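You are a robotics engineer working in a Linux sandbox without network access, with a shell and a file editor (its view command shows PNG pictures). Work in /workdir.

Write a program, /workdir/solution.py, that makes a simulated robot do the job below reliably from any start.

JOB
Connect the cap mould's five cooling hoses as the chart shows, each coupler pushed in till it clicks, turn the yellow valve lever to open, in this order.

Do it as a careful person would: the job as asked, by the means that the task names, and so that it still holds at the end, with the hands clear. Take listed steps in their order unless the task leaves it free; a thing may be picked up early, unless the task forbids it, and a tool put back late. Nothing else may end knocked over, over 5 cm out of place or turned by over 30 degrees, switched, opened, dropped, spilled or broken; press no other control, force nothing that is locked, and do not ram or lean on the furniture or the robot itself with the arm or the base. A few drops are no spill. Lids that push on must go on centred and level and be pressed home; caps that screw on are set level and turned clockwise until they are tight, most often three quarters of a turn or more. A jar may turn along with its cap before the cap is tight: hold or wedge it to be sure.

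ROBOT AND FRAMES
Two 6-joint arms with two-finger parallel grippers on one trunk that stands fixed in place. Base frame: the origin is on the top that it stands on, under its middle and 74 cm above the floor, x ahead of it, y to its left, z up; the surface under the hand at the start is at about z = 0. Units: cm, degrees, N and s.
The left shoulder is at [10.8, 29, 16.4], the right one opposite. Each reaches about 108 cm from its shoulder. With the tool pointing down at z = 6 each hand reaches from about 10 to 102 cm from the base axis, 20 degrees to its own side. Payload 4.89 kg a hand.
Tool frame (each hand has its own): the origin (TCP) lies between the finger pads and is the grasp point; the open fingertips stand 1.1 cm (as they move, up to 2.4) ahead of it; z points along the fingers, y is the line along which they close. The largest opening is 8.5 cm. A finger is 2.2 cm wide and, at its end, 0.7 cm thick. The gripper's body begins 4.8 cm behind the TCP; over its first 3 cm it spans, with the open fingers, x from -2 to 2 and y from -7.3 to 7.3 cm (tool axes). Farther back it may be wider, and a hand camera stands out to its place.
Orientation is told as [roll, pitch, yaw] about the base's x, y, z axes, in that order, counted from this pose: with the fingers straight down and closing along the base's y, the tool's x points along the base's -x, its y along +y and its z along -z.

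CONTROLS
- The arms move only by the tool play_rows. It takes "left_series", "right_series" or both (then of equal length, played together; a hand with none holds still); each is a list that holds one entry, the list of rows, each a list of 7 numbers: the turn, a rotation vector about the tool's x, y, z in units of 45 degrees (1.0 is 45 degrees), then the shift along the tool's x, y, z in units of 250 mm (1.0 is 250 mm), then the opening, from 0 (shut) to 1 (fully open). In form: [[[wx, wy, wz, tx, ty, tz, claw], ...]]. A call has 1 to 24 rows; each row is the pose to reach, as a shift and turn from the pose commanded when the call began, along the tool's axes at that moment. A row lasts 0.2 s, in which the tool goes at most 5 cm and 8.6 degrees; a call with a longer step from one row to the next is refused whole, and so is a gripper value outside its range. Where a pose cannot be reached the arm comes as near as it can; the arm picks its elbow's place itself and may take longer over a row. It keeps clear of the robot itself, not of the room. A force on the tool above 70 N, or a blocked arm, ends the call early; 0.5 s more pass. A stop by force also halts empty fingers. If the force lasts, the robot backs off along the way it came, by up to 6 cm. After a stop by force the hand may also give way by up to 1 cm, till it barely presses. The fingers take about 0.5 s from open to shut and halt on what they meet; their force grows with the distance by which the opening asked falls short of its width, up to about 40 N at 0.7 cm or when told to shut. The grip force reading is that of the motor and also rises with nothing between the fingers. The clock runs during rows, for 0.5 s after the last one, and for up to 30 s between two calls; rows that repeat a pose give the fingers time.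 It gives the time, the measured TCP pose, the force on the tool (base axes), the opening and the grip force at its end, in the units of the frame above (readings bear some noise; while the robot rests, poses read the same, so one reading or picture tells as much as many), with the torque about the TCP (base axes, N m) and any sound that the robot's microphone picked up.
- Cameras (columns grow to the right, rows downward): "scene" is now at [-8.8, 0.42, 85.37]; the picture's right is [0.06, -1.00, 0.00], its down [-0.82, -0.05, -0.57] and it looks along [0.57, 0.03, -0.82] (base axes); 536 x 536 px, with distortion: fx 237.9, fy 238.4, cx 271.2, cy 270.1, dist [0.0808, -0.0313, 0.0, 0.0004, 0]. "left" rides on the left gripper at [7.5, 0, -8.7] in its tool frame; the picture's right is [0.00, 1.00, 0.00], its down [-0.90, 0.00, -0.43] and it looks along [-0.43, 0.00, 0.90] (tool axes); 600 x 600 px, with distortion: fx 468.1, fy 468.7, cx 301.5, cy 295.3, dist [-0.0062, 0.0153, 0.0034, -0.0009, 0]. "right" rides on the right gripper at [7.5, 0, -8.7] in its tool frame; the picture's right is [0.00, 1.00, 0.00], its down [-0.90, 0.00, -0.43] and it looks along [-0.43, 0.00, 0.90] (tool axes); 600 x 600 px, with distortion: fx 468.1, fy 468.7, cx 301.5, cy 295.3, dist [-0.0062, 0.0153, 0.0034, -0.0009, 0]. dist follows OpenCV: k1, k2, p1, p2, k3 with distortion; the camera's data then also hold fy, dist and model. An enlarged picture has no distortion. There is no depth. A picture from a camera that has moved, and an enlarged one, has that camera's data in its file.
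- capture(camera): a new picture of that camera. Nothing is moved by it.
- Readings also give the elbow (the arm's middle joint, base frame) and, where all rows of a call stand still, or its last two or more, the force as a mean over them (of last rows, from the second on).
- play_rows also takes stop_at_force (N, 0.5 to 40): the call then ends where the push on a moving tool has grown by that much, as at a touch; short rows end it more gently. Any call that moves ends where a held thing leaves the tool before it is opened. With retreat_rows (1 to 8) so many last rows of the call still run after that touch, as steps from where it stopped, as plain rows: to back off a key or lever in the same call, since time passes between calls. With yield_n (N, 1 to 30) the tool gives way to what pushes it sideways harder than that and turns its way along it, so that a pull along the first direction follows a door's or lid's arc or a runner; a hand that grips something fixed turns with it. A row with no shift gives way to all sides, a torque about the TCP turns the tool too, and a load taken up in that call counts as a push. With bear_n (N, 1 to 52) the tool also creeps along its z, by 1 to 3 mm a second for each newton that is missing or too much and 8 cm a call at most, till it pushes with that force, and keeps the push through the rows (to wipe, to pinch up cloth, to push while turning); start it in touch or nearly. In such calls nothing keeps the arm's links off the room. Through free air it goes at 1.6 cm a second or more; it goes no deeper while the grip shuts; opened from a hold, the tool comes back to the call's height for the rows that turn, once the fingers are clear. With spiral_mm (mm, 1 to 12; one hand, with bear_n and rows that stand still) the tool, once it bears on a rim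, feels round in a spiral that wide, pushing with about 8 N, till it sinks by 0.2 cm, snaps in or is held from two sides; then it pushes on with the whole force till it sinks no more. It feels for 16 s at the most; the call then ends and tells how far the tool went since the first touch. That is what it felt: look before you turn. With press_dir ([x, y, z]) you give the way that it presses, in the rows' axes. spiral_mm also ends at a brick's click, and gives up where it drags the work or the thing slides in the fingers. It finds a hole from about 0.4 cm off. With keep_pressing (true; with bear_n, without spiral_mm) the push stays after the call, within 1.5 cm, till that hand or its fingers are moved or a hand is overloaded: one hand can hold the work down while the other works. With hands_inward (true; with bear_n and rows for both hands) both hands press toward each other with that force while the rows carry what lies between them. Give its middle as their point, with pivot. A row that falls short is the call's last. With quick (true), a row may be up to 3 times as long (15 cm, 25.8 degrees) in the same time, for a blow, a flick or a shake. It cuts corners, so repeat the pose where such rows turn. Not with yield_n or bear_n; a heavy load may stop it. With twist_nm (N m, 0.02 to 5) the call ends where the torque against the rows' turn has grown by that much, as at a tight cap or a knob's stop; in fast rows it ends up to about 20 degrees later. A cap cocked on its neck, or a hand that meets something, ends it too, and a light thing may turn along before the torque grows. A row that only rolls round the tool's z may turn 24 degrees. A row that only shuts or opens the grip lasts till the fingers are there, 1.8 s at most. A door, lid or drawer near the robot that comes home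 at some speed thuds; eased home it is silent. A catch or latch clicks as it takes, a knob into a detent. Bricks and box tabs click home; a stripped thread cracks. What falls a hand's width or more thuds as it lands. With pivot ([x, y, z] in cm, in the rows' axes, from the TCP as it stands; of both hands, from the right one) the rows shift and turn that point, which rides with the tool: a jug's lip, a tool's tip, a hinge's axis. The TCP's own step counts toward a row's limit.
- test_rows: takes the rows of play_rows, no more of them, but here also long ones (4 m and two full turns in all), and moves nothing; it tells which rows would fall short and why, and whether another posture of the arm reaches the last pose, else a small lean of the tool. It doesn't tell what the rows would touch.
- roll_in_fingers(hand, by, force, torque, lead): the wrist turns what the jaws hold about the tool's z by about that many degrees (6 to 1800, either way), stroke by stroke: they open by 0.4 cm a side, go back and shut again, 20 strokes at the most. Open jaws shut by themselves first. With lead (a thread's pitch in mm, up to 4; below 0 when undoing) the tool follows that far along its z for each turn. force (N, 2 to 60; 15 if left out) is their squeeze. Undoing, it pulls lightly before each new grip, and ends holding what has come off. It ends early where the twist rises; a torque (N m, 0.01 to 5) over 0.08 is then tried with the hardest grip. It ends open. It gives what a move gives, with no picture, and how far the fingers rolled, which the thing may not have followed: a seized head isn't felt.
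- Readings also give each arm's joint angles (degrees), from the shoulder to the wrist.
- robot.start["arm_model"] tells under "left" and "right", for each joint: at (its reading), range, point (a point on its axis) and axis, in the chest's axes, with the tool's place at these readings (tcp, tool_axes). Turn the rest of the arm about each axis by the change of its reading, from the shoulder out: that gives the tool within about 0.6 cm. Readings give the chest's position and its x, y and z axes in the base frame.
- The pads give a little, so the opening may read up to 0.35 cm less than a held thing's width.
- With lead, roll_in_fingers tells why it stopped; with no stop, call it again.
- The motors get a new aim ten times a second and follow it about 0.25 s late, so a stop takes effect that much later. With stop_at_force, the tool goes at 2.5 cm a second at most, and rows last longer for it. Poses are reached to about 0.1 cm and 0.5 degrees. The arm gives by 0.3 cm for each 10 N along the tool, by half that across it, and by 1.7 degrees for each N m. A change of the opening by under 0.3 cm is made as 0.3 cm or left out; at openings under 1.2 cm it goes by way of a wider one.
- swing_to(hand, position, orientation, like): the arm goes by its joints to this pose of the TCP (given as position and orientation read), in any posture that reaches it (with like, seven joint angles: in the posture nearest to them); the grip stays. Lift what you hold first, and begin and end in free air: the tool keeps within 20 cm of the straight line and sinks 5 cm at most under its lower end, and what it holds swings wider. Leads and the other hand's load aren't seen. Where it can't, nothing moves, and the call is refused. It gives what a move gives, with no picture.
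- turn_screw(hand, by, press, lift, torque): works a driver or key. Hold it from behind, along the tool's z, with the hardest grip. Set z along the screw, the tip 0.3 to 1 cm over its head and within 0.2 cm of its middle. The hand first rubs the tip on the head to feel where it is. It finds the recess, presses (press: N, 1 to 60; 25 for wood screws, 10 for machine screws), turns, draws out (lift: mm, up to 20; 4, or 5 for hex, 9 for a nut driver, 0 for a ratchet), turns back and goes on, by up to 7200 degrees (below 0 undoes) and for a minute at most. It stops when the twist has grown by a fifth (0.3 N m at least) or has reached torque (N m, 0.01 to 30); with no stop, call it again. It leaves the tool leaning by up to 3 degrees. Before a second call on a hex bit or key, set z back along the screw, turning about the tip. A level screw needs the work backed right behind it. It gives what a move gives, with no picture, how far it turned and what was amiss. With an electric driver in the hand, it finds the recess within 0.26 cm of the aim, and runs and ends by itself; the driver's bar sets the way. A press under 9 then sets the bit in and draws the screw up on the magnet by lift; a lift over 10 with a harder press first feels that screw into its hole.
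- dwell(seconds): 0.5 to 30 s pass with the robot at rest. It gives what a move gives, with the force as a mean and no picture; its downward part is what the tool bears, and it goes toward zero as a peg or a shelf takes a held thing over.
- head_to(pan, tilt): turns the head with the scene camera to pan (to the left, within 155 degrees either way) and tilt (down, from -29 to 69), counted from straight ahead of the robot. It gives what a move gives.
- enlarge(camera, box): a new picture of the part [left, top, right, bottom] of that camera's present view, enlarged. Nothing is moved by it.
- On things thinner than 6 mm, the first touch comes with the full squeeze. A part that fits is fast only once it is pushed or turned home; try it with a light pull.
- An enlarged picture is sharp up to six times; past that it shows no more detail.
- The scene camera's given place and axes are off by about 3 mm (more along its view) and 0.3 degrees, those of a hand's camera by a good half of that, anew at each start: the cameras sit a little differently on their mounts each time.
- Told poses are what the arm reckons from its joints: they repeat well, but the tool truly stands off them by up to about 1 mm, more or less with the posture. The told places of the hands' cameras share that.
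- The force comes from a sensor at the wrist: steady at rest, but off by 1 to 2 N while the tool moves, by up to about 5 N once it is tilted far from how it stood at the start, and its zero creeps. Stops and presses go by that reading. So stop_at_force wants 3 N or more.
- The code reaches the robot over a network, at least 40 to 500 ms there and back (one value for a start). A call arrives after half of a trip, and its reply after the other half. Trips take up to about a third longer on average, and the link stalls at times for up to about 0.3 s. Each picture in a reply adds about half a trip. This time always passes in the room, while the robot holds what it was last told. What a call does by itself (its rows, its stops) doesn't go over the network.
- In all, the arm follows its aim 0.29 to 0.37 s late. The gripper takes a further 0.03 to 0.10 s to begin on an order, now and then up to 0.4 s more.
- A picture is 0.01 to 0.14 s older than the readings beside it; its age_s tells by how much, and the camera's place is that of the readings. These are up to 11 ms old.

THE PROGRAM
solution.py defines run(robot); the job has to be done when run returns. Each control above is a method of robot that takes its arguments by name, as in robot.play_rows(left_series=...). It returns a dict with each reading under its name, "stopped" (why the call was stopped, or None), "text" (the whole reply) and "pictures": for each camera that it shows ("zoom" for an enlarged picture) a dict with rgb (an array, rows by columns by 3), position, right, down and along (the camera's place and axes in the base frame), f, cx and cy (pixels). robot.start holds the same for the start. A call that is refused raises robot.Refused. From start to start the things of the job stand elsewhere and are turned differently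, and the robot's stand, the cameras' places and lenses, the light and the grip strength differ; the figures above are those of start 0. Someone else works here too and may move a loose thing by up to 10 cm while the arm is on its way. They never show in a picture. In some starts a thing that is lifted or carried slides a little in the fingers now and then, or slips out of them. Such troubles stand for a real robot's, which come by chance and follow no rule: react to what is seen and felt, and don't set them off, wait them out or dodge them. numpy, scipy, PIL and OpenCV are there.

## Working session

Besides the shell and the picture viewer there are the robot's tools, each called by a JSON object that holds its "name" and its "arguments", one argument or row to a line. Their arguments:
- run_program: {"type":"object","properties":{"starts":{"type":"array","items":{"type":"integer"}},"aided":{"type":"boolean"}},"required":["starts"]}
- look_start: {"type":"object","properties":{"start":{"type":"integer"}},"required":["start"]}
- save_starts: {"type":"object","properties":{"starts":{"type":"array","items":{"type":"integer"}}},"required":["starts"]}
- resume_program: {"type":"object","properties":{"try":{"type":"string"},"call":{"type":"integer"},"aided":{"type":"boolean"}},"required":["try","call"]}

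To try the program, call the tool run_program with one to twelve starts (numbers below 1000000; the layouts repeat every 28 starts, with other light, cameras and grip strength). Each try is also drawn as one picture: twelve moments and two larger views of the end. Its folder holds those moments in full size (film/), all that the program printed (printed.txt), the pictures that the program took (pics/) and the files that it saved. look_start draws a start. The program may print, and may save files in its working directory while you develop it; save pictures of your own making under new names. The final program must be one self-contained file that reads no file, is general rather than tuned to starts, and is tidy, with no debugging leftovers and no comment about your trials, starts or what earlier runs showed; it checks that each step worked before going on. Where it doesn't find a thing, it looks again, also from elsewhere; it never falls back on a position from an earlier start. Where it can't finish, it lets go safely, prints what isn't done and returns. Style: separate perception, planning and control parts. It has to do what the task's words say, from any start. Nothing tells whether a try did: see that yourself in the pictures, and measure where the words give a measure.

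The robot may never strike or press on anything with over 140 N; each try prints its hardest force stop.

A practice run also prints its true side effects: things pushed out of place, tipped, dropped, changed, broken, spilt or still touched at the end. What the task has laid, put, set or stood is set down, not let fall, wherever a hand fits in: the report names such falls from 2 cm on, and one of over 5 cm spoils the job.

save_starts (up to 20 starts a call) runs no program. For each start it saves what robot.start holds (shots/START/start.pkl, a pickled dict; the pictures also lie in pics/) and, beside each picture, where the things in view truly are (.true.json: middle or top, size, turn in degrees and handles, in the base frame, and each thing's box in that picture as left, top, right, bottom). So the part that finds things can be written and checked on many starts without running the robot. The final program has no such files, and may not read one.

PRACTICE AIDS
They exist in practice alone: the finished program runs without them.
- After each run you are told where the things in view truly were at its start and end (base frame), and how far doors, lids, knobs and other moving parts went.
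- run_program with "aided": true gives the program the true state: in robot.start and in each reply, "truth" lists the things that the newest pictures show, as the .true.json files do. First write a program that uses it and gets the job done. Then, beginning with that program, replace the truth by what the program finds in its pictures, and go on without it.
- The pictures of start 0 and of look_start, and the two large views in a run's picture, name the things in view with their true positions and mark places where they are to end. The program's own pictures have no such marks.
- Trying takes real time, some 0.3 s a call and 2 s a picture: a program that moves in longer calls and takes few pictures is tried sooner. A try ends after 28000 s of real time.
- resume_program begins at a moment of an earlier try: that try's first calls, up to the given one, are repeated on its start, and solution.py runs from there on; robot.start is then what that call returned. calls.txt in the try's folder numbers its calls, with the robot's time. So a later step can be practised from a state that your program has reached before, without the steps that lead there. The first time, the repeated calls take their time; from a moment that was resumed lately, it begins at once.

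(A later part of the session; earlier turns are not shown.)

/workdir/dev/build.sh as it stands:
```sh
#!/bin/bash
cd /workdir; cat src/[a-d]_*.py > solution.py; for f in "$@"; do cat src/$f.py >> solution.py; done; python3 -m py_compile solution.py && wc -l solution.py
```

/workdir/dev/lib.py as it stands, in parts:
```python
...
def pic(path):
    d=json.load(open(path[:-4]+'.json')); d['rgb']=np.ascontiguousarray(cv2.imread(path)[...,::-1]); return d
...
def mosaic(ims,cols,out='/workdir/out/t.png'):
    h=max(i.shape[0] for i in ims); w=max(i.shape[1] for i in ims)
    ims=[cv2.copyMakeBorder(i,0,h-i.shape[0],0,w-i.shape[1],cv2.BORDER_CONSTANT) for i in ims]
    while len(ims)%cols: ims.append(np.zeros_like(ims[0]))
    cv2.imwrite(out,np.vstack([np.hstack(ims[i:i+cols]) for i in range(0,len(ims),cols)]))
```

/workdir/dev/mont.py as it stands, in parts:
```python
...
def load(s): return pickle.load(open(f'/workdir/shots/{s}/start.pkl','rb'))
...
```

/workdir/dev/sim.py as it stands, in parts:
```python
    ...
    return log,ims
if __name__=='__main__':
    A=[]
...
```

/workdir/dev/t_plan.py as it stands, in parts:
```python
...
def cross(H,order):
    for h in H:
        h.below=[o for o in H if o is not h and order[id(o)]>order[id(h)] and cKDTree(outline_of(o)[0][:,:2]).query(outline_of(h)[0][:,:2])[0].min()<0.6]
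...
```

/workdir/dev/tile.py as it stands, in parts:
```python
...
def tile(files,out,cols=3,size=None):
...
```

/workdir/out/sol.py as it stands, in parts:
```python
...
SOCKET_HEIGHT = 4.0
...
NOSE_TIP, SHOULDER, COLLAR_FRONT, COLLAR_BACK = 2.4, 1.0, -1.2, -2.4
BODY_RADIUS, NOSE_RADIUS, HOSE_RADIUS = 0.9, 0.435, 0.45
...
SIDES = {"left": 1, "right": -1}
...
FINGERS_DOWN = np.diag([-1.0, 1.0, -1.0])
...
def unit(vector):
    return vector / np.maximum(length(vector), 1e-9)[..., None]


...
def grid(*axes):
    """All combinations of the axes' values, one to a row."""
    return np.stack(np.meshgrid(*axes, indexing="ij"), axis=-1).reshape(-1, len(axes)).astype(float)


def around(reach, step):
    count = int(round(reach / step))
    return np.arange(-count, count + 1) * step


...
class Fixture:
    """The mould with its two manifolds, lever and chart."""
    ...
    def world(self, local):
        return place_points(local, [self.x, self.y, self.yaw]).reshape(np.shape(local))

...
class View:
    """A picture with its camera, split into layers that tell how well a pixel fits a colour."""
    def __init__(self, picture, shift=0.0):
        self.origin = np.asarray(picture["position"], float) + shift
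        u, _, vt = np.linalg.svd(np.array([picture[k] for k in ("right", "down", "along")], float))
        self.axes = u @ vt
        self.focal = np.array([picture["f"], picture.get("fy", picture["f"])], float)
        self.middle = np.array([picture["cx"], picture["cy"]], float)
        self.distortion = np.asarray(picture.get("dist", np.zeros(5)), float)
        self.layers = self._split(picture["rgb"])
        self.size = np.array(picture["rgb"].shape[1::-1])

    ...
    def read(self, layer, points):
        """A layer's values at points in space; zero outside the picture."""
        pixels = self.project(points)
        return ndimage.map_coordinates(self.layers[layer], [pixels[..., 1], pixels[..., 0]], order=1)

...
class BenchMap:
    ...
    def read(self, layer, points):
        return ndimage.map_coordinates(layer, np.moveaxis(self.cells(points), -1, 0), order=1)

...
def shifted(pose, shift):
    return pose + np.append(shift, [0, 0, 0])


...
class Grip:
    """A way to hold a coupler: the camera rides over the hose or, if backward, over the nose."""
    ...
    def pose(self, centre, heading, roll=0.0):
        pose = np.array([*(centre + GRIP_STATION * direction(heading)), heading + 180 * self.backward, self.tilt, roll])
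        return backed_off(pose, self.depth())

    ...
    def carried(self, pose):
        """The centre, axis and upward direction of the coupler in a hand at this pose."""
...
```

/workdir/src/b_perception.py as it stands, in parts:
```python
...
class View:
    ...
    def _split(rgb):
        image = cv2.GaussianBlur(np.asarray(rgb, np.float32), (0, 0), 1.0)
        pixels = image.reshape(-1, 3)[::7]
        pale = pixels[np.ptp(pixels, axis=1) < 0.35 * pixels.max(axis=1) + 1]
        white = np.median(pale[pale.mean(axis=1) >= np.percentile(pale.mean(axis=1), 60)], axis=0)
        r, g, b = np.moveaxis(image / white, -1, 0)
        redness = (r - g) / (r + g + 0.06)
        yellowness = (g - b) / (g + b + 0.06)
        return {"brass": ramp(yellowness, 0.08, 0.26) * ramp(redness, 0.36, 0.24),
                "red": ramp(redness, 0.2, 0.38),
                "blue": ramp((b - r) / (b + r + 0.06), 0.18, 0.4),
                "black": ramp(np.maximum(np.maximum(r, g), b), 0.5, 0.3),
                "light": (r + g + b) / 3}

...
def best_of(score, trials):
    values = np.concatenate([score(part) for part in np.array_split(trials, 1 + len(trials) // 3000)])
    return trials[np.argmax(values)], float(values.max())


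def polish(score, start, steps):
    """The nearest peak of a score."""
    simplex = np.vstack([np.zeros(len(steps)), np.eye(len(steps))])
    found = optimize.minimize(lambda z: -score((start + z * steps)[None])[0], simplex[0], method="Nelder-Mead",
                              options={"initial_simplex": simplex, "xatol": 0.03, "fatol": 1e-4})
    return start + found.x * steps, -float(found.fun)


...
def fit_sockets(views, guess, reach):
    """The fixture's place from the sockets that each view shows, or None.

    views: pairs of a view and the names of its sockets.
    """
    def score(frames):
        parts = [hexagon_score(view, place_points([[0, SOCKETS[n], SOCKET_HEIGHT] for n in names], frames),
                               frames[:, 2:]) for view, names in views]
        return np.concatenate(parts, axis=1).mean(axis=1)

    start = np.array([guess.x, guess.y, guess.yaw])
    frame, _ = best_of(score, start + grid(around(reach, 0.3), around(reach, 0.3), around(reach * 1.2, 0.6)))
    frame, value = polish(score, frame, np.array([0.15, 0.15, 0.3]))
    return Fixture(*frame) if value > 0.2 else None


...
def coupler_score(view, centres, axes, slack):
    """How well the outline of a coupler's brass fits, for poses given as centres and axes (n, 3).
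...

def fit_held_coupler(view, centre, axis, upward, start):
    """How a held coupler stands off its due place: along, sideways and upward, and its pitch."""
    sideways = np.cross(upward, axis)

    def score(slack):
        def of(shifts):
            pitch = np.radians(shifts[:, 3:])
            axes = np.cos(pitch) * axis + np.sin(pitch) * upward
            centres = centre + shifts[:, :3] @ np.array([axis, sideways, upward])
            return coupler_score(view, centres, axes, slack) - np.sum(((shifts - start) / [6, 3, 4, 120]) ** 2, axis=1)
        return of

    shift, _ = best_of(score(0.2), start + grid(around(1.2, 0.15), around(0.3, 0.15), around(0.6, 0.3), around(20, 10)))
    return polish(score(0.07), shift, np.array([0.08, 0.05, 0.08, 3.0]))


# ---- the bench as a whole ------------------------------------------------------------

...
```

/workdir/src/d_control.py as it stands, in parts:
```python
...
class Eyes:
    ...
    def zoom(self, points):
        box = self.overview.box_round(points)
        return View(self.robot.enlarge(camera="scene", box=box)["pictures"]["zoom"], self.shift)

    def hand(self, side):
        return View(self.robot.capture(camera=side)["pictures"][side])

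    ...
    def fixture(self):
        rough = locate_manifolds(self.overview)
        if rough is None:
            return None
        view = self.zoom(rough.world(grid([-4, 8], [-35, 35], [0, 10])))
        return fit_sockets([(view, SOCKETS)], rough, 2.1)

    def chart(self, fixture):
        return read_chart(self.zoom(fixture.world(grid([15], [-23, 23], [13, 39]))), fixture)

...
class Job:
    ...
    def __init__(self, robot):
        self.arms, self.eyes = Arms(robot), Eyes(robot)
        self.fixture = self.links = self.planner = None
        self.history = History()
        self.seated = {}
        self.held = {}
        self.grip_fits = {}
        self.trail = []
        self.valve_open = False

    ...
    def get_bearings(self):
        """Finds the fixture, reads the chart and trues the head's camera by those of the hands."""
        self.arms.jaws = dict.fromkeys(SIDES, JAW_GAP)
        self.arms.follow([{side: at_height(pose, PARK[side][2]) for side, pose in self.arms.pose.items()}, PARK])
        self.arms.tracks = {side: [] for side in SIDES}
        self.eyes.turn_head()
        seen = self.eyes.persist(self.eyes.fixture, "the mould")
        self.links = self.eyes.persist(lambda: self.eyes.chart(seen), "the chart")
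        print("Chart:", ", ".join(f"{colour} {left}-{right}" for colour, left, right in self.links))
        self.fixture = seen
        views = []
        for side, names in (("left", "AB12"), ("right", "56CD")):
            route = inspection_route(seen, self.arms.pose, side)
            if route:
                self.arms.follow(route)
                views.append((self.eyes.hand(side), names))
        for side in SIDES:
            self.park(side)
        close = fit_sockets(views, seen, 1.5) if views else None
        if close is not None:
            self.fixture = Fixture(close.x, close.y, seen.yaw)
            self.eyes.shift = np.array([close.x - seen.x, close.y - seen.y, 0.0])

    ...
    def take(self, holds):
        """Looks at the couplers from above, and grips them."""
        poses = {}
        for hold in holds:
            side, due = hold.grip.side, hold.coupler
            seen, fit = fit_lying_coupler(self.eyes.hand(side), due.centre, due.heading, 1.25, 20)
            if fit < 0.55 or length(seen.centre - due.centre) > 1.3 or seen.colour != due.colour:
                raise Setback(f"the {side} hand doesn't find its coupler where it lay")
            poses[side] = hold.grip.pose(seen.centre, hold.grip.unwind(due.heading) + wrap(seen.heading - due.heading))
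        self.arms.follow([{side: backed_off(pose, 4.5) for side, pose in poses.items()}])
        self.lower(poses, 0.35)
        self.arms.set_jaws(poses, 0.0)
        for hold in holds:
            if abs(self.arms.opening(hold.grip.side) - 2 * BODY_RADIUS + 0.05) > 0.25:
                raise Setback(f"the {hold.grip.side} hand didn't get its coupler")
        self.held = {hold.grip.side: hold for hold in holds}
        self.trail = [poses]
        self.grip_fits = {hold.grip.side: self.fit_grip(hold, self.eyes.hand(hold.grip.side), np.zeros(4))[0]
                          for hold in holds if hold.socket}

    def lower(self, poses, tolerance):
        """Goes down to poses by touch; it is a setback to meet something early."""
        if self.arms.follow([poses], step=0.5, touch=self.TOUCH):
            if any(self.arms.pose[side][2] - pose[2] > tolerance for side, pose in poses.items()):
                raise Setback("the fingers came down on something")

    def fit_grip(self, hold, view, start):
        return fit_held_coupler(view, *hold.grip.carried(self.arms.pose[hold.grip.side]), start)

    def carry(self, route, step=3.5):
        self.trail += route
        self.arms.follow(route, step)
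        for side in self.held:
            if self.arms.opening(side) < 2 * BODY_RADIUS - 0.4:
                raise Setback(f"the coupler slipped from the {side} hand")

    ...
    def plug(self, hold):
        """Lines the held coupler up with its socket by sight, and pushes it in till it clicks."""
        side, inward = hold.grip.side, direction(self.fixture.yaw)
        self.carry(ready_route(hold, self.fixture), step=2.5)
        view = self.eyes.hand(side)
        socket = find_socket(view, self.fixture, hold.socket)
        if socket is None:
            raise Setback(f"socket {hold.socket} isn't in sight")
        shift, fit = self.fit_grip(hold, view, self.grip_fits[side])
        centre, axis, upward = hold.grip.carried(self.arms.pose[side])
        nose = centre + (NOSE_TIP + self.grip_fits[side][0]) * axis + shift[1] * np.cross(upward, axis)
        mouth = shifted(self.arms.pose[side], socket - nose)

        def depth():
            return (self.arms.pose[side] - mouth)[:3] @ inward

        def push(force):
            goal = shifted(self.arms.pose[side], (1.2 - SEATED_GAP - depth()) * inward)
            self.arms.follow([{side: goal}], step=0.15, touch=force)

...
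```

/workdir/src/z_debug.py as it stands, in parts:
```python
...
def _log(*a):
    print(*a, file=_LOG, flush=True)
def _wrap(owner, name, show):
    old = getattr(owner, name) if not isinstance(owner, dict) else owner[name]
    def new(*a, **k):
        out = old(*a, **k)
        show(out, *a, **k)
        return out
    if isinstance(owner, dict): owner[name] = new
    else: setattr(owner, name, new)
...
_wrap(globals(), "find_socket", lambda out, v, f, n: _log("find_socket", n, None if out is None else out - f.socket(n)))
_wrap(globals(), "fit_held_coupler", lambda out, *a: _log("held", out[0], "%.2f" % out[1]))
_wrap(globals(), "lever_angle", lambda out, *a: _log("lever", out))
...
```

```bash
cd /workdir && cat > dev/showlog.py <<'E'
import sys,re
d=sys.argv[1]; a=int(sys.argv[2]) if len(sys.argv)>2 else 0; b=int(sys.argv[3]) if len(sys.argv)>3 else 10**9
for i,l in enumerate(open(d+'/log.txt'),1):
    if a<=i<=b:
        l=re.sub(r'"(left|right) joints allow[^"]*",? ?','',l.rstrip()); l=re.sub(r"'hardest press of base[^']*',? ?",'',l); l=re.sub(r"'stops so far[^']*',? ?",'',l)
        l=re.sub(r' T\[[^\]]*\]','',l); l=l.replace('np.float64','').replace("'stop_at_force': ",'saf').replace('; the commanded pose is now the measured one','').replace(' []','')
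        print(i,re.sub(r' +',' ',l)[:300])
E
n=$(grep -n spiral runs/013_start3/log.txt | cut -d: -f1); python3 dev/showlog.py runs/013_start3 $((n-16)) $((n+16)); ls runs/013_start3/pics | grep -c png
```

```text
137 PLAN connect red [(Grip(side='right', tilt=6.0, backward=False), 'D', -12.0), (Grip(side='left', tilt=10.0, backward=False), '5', 0.0)] {'left': array([ 30.19, -13.07, 10.2 , 0.42, 10. , -12. ]), 'right': array([ 30.46, -32.33, 10.14, 0.42, 6. , -12. ])}
138 t267.9 n24 l [29.38 25.48 36.03 48.53 5.8 0.3 ] F[0.7 0.2 0.9] op2.96 r [ 17.44 -12.82 9.41 -85.58 6.2 0.2 ] F[-0.5 -0.2 0.4] op2.96
139 t271.2 n11 l [15.95 17.53 9.6 89.72 10.2 0.1 ] F[-0.1 -0.4 1.4] op2.96 r [ 17.44 -12.82 9.41 -85.58 6.2 0.2 ] F[-0.2 -0.2 0.3] op2.96
140 hover [-0.07 0.17 0. ] -1.7 red 0.89
141 hover [0.05 0.31 0. ] 0.5 red 0.86
142 t274.5 n2 l [16.11 18.3 7.01 90.22 9.7 0.1 ] F[ 0.1 -0.4 0.7] op2.96 r [ 17.31 -12.9 7.12 -87.2 5.9 0. ] F[-0.2 0.1 0.1] op2.96
143 t277.8 n11 {saf9.0} l [16.1 19.03 2.64 90.22 10.2 0.1 ] F[-0.1 -0.4 1.2] op2.96 r [ 17.34 -13.35 2.51 -87.2 5.9 0. ] F[-0.6 -0.4 0.2] op2.96
144 t279.2 n1 l [16.1 19.04 2.65 90.23 10.2 -0.39] F[0.1 0.2 1.3] op1.77 r [ 17.34 -13.36 2.53 -87.2 5.9 0. ] F[ 0.4 -0.8 0.3] op1.77
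145 held [ 0.4 0.04 -0.21 1. ] 0.77
146 held [ 0.44 0.03 -0.34 1.33] 0.66
147 t286.3 n21 l [ 30.37 -13.01 10.16 0.7 9.82 -12.22] F[-0.2 -0.1 -0.3] op1.80 r [ 30.37 -32.4 10.22 0.33 5.94 -12.34] F[-0.2 -0.6 -1. ] op1.77
148 t288.2 n4 r [ 30.49 -32.28 5.58 0.19 5.92 -11.74] F[-0.5 0.4 -0.1] op1.77
149 find_socket D [-0.3 -0.03 0. ]
150 held [ 0.71 0.29 -0.2 14.56] 0.30
151 t290.6 n2 r [ 31.37 -32.61 5.7 0.19 5.92 -11.74] F[-0.4 -0.2 0.1] op1.77
152 t293.7 n23 {saf14} r [ 32.3 -32.57 5.69 0.39 5.92 -11.74] F[-2.4 0.3 -0.7] op1.80 ["stopped in row 11 (right hand): the force on the tool changed by as much as was asked; the commanded pose now lies on the row's line, as far along as the tool got"]
153 t300.9 n3 {'bear_n': 30, 'spiral_mm': 6, 'press_dir': [-0.9946700402650576, 0.0005179559988267966, 0.1031079178370521]} r [ 34.21 -32.33 5.6 0.52 -1.53 -12.2 ] F[-1.6 0.6 0.6] op1.77 ['the right tool went since the first touch: [1.89, 0.25, -0.1]', 'heard: snap', 'stopped in row 3 (right hand): it s
154 t302.4 n1 r [ 34.2 -32.33 5.6 0.52 -1.53 -12.2 ] F[ 0.5 0. -0.2] op2.96
155 t306.2 n13 r [ 45.14 -34.95 49.94 0.1 -0.1 -0.1 ] F[-0.1 -0.1 0. ] op2.96
156 t308.3 n5 l [ 30.22 -13.43 5.73 0.52 10. 0.1 ] F[ 0.7 -0.5 0.3] op1.80
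157 find_socket 5 [ 0.09 -0.05 0. ]
158 held [ 0.39 0.03 -0.32 2.06] 0.77
159 t311.1 n3 l [ 31.4 -13.56 5.7 0.5 10. 0. ] F[-0.6 -0.2 0.3] op1.80
160 t315.9 n23 {saf14} l [ 33.51 -13.49 5.77 0.62 9.5 0.1 ] F[-0.2 -0.7 1.2] op1.80 ["stopped in row 19 (left hand): the force on the tool changed by as much as was asked; the commanded pose now lies on the row's line, as far along as the tool got"]
161 t318.9 n9 {saf30} l [ 33.99 -13.47 5.78 0.15 9.2 0.3 ] F[-18.2 1.6 2.9] op1.80 ['heard: snap']
162 t320.8 n1 l [ 33.99 -13.47 5.77 0.15 9.3 0.3 ] F[-0.4 -0.3 0.6] op2.99
163 t325.8 n19 l [44.88 35.21 49.95 -0. 0.8 -0.3 ] F[ 0. -1.1 0.3] op2.99
164 SURVEY Fixture(x=(35.984326856228066), y=(-4.386415126674209), yaw=(0.4208755186415133))
165  blue ['(28.9,-0.6,-84)', '(26.2,34.2,93)'] below ['blue']
166  blue ['1', 'B'] below ['blue']
167  red ['D', '5'] below ['red']
168  red ['C', '6'] below ['red']
169  black ['(11.9,12.3,83)', '(9.1,-22.3,-94)'] below
67
```

```bash
cd /workdir && grep -n capture runs/013_start3/calls.txt | awk '$2>275 && $2<312' ; python3 - <<'E'
import cv2,glob,numpy as np
fs=[f for f in sorted(glob.glob('/workdir/runs/013_start3/pics/*_right.png')+glob.glob('/workdir/runs/013_start3/pics/*_left.png'))]
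print([f[-13:] for f in fs])
E
```

```text
115:115 279.7 s capture
116:116 280.5 s capture
119:119 288.7 s capture
126:126 308.9 s capture
['/000_left.png', '000_right.png', '/008_left.png', '010_right.png', '019_right.png', '039_right.png', '/040_left.png', '045_right.png', '/047_left.png', '051_right.png', '/060_left.png', '073_right.png', '/091_left.png', '092_right.png', '/097_left.png', '098_right.png', '/102_left.png', '110_right.png', '122_right.png', '139_right.png', '/140_left.png', '144_right.png', '/145_left.png', '149_right.png', '/157_left.png', '168_right.png', '/184_left.png', '185_right.png', '/190_left.png', '191_right.png', '/194_left.png', '202_right.png', '/213_left.png', '/229_left.png', '230_right.png', '/234_left.png', '235_right.png', '/238_left.png', '247_right.png']
```

```bash
cd /workdir && P=runs/013_start3/pics; python3 - <<'E'
import cv2,numpy as np
P='/workdir/runs/013_start3/pics/'
ims=[cv2.imread(P+n+'.png')[150:600,150:450] for n in ('144_right','149_right','145_left','157_left','045_right','051_right','097_left','102_left')]
cv2.imwrite('/workdir/out/t.png',np.vstack([np.hstack(ims[:4]),np.hstack(ims[4:])]))
E
```

```text
(no output)
```

View /workdir/out/t.png

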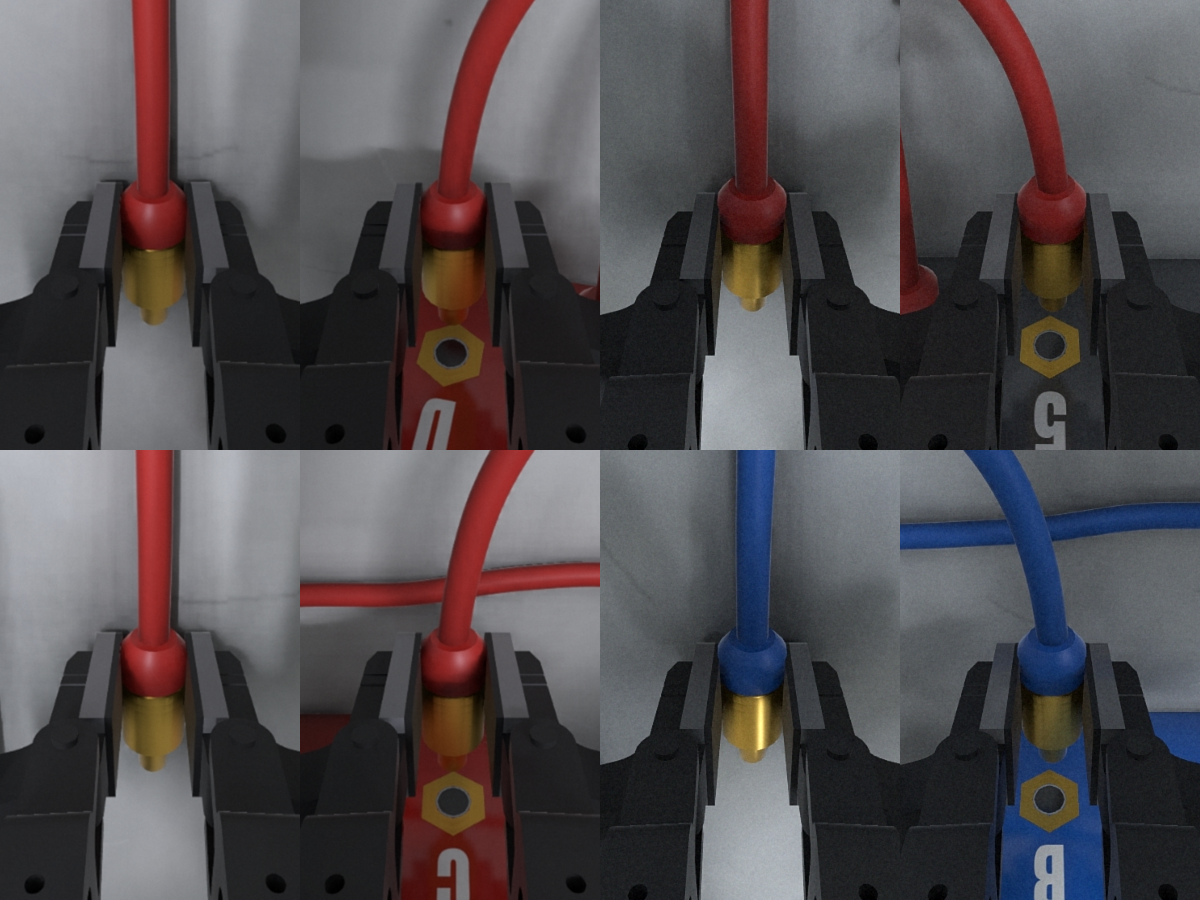

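```bash
cd /workdir/dev && cat > t_slip.py <<'E'
from lib import *
import matplotlib; matplotlib.use('Agg'); import matplotlib.pyplot as plt
def tool_pose(p):
    r,d,a=[np.array(p[k]) for k in('right','down','along')]
    x=-0.9*d-0.43*a; z=-0.43*d+0.9*a; x=unit(x); z=unit(z); R=np.c_[x,r,z]
    tcp=np.array(p['position'])-R@[7.5,0,-8.7]
    yaw,roll,pitch=Rotation.from_matrix(R@FINGERS_DOWN).as_euler('ZXY',degrees=True)
    return np.array([*tcp,yaw,-pitch,roll])
def pairs(pattern):
    for d in sorted(glob.glob(pattern)):
        for side in SIDES:
            last=None
            for f in sorted(glob.glob(d+f'/pics/*_{side}.png')):
                p=json.load(open(f[:-4]+'.json')); q=tool_pose(p)
                if q[2]<3.2: last=(f,q)
                elif q[2]<6.5 and last: yield side,last,(f,q)
                else: last=None
if __name__=='__main__':
    fig,ax=plt.subplots(5,6,figsize=(15,10)); ax=ax.ravel()
    S=np.arange(-3,5,0.04)
    for k,(side,a,b) in enumerate(list(pairs('/workdir/runs/013*'))[:45:2]+list(pairs('/workdir/runs/012*'))[:14:2]):
        g=Grip(side,10. if a[1][4]>8 else 6.)
        for (f,q),col in((a,'g'),(b,'r')):
            p=pic(f); v=View(p); c,axis,up=g.carried(q); sw=np.cross(up,axis)
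            im=cv2.GaussianBlur(p['rgb'].astype(np.float32),(0,0),1.0); v.layers['y']=(np.minimum(im[...,0],im[...,1])-im[...,2])/(im[...,1]+im[...,2]+12)
            prof=np.mean([v.read('y',c+S[:,None]*axis+w*sw+np.sqrt(.81-w*w)*up) for w in(-.6,-.5,.5,.6)],axis=0)
            ax[k].plot(S,prof,col); ax[k].set_ylim(-.2,.7)
            prof=np.mean([v.read('y',c+S[:,None]*axis+w*sw+np.sqrt(.81-w*w)*up) for w in(-.15,0,.15)],axis=0)
            ax[k].plot(S,prof,col+':')
        ax[k].set_title(b[0][-26:],fontsize=7)
    plt.tight_layout(); plt.savefig('/workdir/out/t.png',dpi=90)
E
python3 t_slip.py
```

```text
Traceback (most recent call last):
  File "/workdir/dev/t_slip.py", line 2, in <module>
    import matplotlib; matplotlib.use('Agg'); import matplotlib.pyplot as plt
    ^^^^^^^^^^^^^^^^^
ModuleNotFoundError: No module named 'matplotlib'
```

View /workdir/out/t.png

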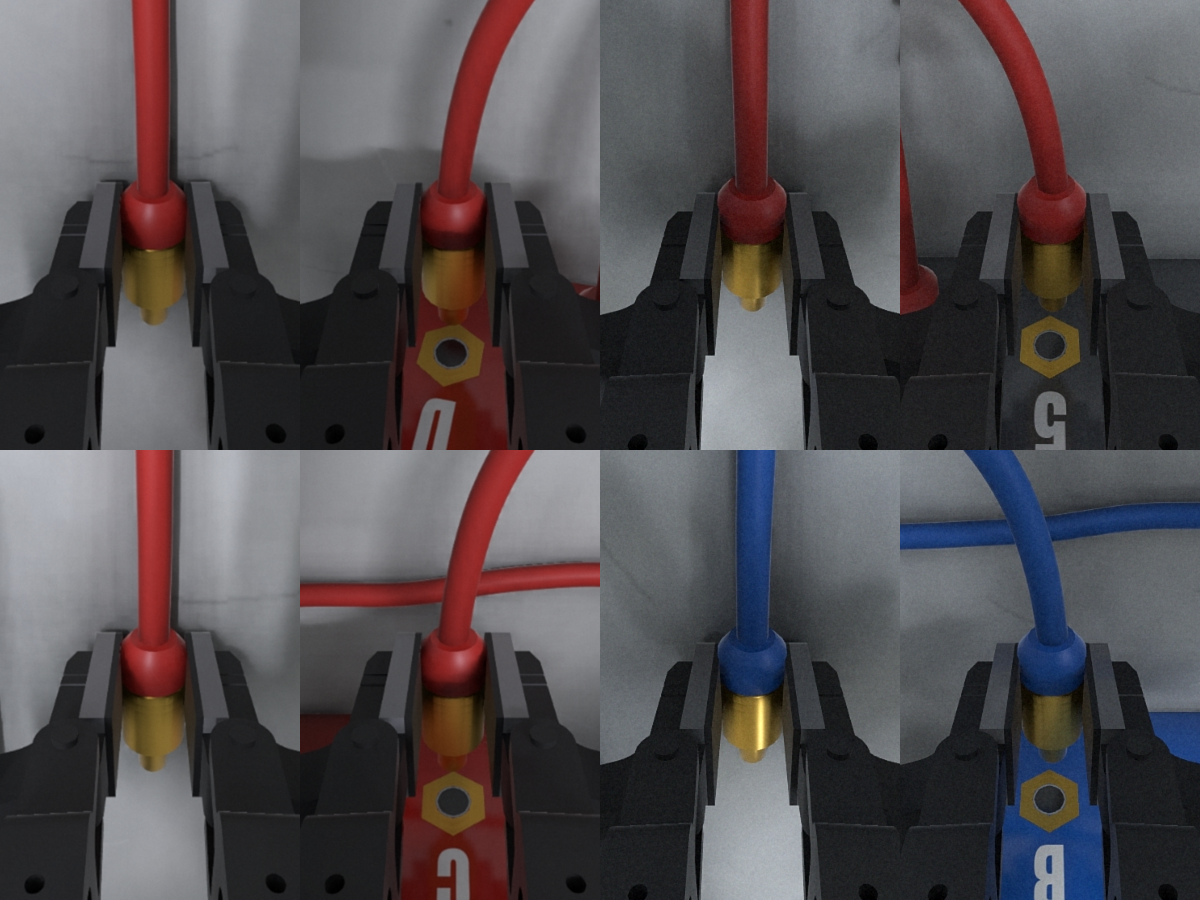

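```bash
cd /workdir/dev && python3 - <<'E'
s=open('t_slip.py').read()
s=s.replace("import matplotlib; matplotlib.use('Agg'); import matplotlib.pyplot as plt\n","")
s=s[:s.index("if __name__")]+'''if __name__=='__main__':
    S=np.arange(-3,5,0.04); ims=[]
    for k,(side,a,b) in enumerate(list(pairs('/workdir/runs/013*'))[:46:2]+list(pairs('/workdir/runs/012*'))[:14:2]):
        g=Grip(side,10. if a[1][4]>8 else 6.); can=np.full((130,200,3),255,np.uint8); cv2.line(can,(0,100),(200,100),(200,200,200))
        for (f,q),col in((a,(0,160,0)),(b,(0,0,255))):
            p=pic(f); v=View(p); c,axis,up=g.carried(q); sw=np.cross(up,axis)
            im=cv2.GaussianBlur(p['rgb'].astype(np.float32),(0,0),1.0); v.layers['y']=(np.minimum(im[...,0],im[...,1])-im[...,2])/(im[...,1]+im[...,2]+12)
            for ws,cc in(((-.6,-.5,.5,.6),col),((-.15,0,.15),tuple(min(255,x+150) for x in col))):
                prof=np.mean([v.read('y',c+S[:,None]*axis+w*sw+np.sqrt(.81-w*w)*up) for w in ws],axis=0)
                cv2.polylines(can,[np.c_[np.arange(200),100-130*prof].astype(np.int32)],False,cc,1)
        cv2.rectangle(can,(0,0),(199,129),(0,0,0)); ims.append(can)
    mosaic(ims,6)
'''
open('t_slip.py','w').write(s)
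E
python3 t_slip.py
```

```text
(no output)
```

View /workdir/out/t.png

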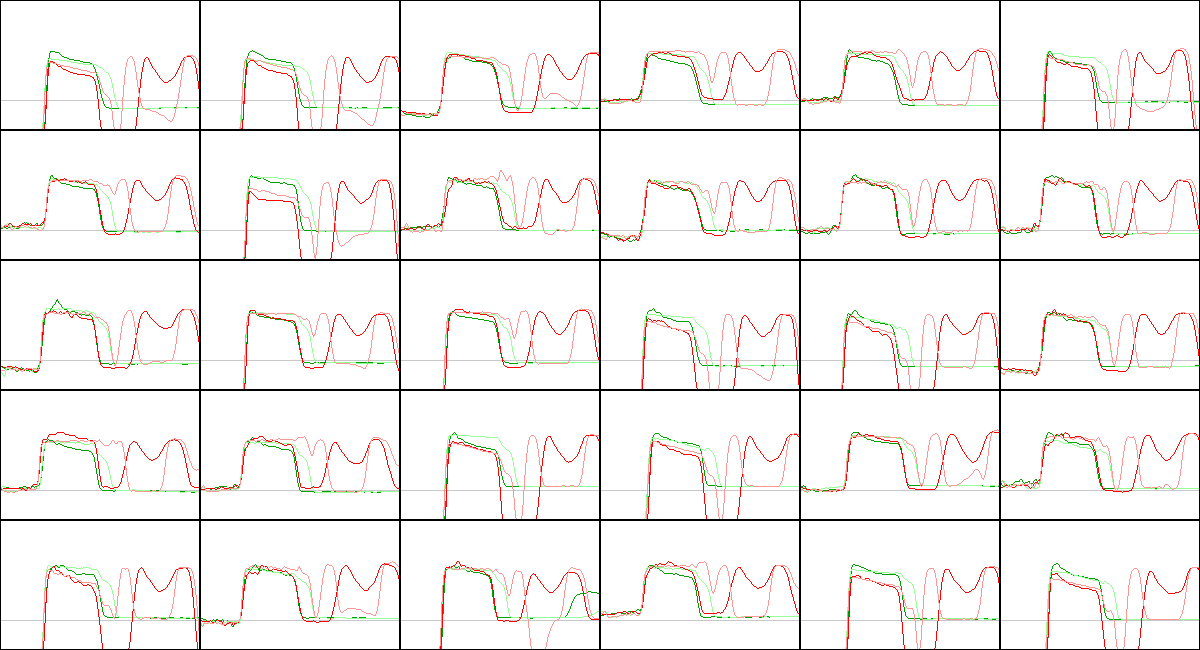

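```bash
cd /workdir && python3 - <<'E'
p='src/b_perception.py'; s=open(p).read()
s=s.replace('''                "light": (r + g + b) / 3}''','''                "yellow": (np.minimum(r, g) - b) / (g + b + 0.06),
                "light": (r + g + b) / 3}''')
s=s.replace("return Fixture(*frame) if value > 0.2 else None","return Fixture(*frame) if value > 0.1 else None")
old=s[s.index('def fit_held_coupler('):s.index('# ---- the bench as a whole')]
new='''def held_offset(view, centre, axis, upward):
    """How far to its left a coupler that was just gripped shows, from its due place."""
    frame = np.array([axis, np.cross(upward, axis), upward])

    def score(slack):
        return lambda shifts: coupler_score(view, centre + shifts @ frame, np.tile(axis, (len(shifts), 1)), slack)

    shift, _ = best_of(score(0.2), grid(around(1.2, 0.15), around(0.3, 0.15), around(0.6, 0.3)))
    return polish(score(0.07), shift, np.array([0.08, 0.05, 0.08]))[0][1]


def brass_edges(view, centre, axis, upward):
    """The stations at which a held coupler's brass body seems to begin and to end, or None."""
    stations = np.arange(-3.5, 4.0, 0.04)
    flanks = [centre + stations[:, None] * axis + across * np.cross(upward, axis)
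              + np.sqrt(BODY_RADIUS ** 2 - across ** 2) * upward for across in (-0.6, -0.5, 0.5, 0.6)]
    runs, count = ndimage.label(view.read("yellow", np.array(flanks)).mean(axis=0) > 0.17)
    bodies = (stations[runs == run] for run in range(1, count + 1))
    return next((body[[0, -1]] for body in bodies if len(body) > 25), None)


'''
s=s.replace(old,new)
open(p,'w').write(s)
p='src/d_control.py'; s=open(p).read()
old=s[s.index('        view = self.zoom(rough.world(grid([-4, 8]'):s.index('    def chart(self')]
new='''        views = [(self.zoom(rough.world(grid([-3, 3], span, [SOCKET_HEIGHT]))), names)
                 for span, names in (([0, 33], "AB123"), ([-33, 0], "456CD"))]
        return fit_sockets(views, rough, 2.1)

'''
s=s.replace(old,new)
s=s.replace("Fixture(close.x, close.y, seen.yaw)","Fixture(close.x, close.y, (close.yaw + seen.yaw) / 2)")
old=s[s.index('        self.grip_fits = {hold.grip.side: self.fit_grip'):s.index('    def lower(self')]
new='''        for hold in holds:
            if hold.socket:
                self.grip_marks[hold.grip.side] = self.mark_grip(hold)

    def mark_grip(self, hold):
        """Notes how a coupler shows in the hand, so that a slide in the fingers can be seen later."""
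        view = self.eyes.hand(hold.grip.side)
        centre, axis, upward = hold.grip.carried(self.arms.pose[hold.grip.side])
        offset = held_offset(view, centre, axis, upward)
        return offset, brass_edges(view, centre + offset * np.cross(upward, axis), axis, upward)

'''
s=s.replace(old,new)
old=s[s.index('    def fit_grip(self'):s.index('    def carry(self')]
s=s.replace(old,'')
s=s.replace("self.grip_fits = {}","self.grip_marks = {}")
old=s[s.index('        shift, fit = self.fit_grip('):s.index('        mouth = shifted(self.arms.pose[side], socket - nose)')]
new='''        offset, edges = self.grip_marks[side]
        centre, axis, upward = hold.grip.carried(self.arms.pose[side])
        centre = centre + offset * np.cross(upward, axis)
        edges_now = brass_edges(view, centre, axis, upward)
        nose = centre + NOSE_TIP * axis
'''
s=s.replace(old,new)
open(p,'w').write(s)
p='src/z_debug.py'; s=open(p).read()
s=s.replace('''_wrap(globals(), "fit_held_coupler", lambda out, *a: _log("held", out[0], "%.2f" % out[1]))''','''_wrap(globals(), "held_offset", lambda out, *a: _log("offset %.2f" % out))
_wrap(globals(), "brass_edges", lambda out, *a: _log("edges", out))''')
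open(p,'w').write(s)
E
dev/build.sh z_debug; cd dev; cat > t_slip2.py <<'E'
from t_slip import *
np.set_printoptions(precision=2,suppress=True)
D=[];O=[]
for side,a,b in pairs('/workdir/runs/01[23]*'):
    g=Grip(side,10. if a[1][4]>8 else 6.); v=View(pic(a[0])); c,ax,up=g.carried(a[1]); o=held_offset(v,c,ax,up); e=brass_edges(v,c+o*np.cross(up,ax),ax,up)
    c,ax,up=g.carried(b[1]); e2=brass_edges(View(pic(b[0])),c+o*np.cross(up,ax),ax,up); D.append([*e,*(e2-e)]); O.append(o)
D=np.array(D); print(D.mean(0),D.std(0),D.min(0),D.max(0)); print(np.array(O))
E
python3 t_slip2.py
```

```text
1653 solution.py
[-1.21  0.87 -0.    0.02] [0.09 0.11 0.03 0.06] [-1.38  0.66 -0.12 -0.12] [-0.98  1.1   0.04  0.12]
[ 0.08  0.06  0.06  0.03  0.05 -0.03 -0.02 -0.01 -0.02  0.01  0.04  0.07
  0.05  0.07  0.04 -0.06 -0.08 -0.05 -0.06 -0.06 -0.07 -0.07 -0.05 -0.06
 -0.08 -0.08 -0.09 -0.08 -0.08 -0.08  0.02  0.06  0.05  0.03  0.04 -0.09
 -0.08 -0.07 -0.1  -0.08 -0.03 -0.    0.01  0.   -0.01  0.04  0.05  0.07
  0.04  0.05  0.06  0.07  0.06  0.04  0.05  0.    0.03  0.    0.03  0.01
 -0.01  0.03  0.01  0.    0.01 -0.    0.02  0.   -0.01  0.01]
```

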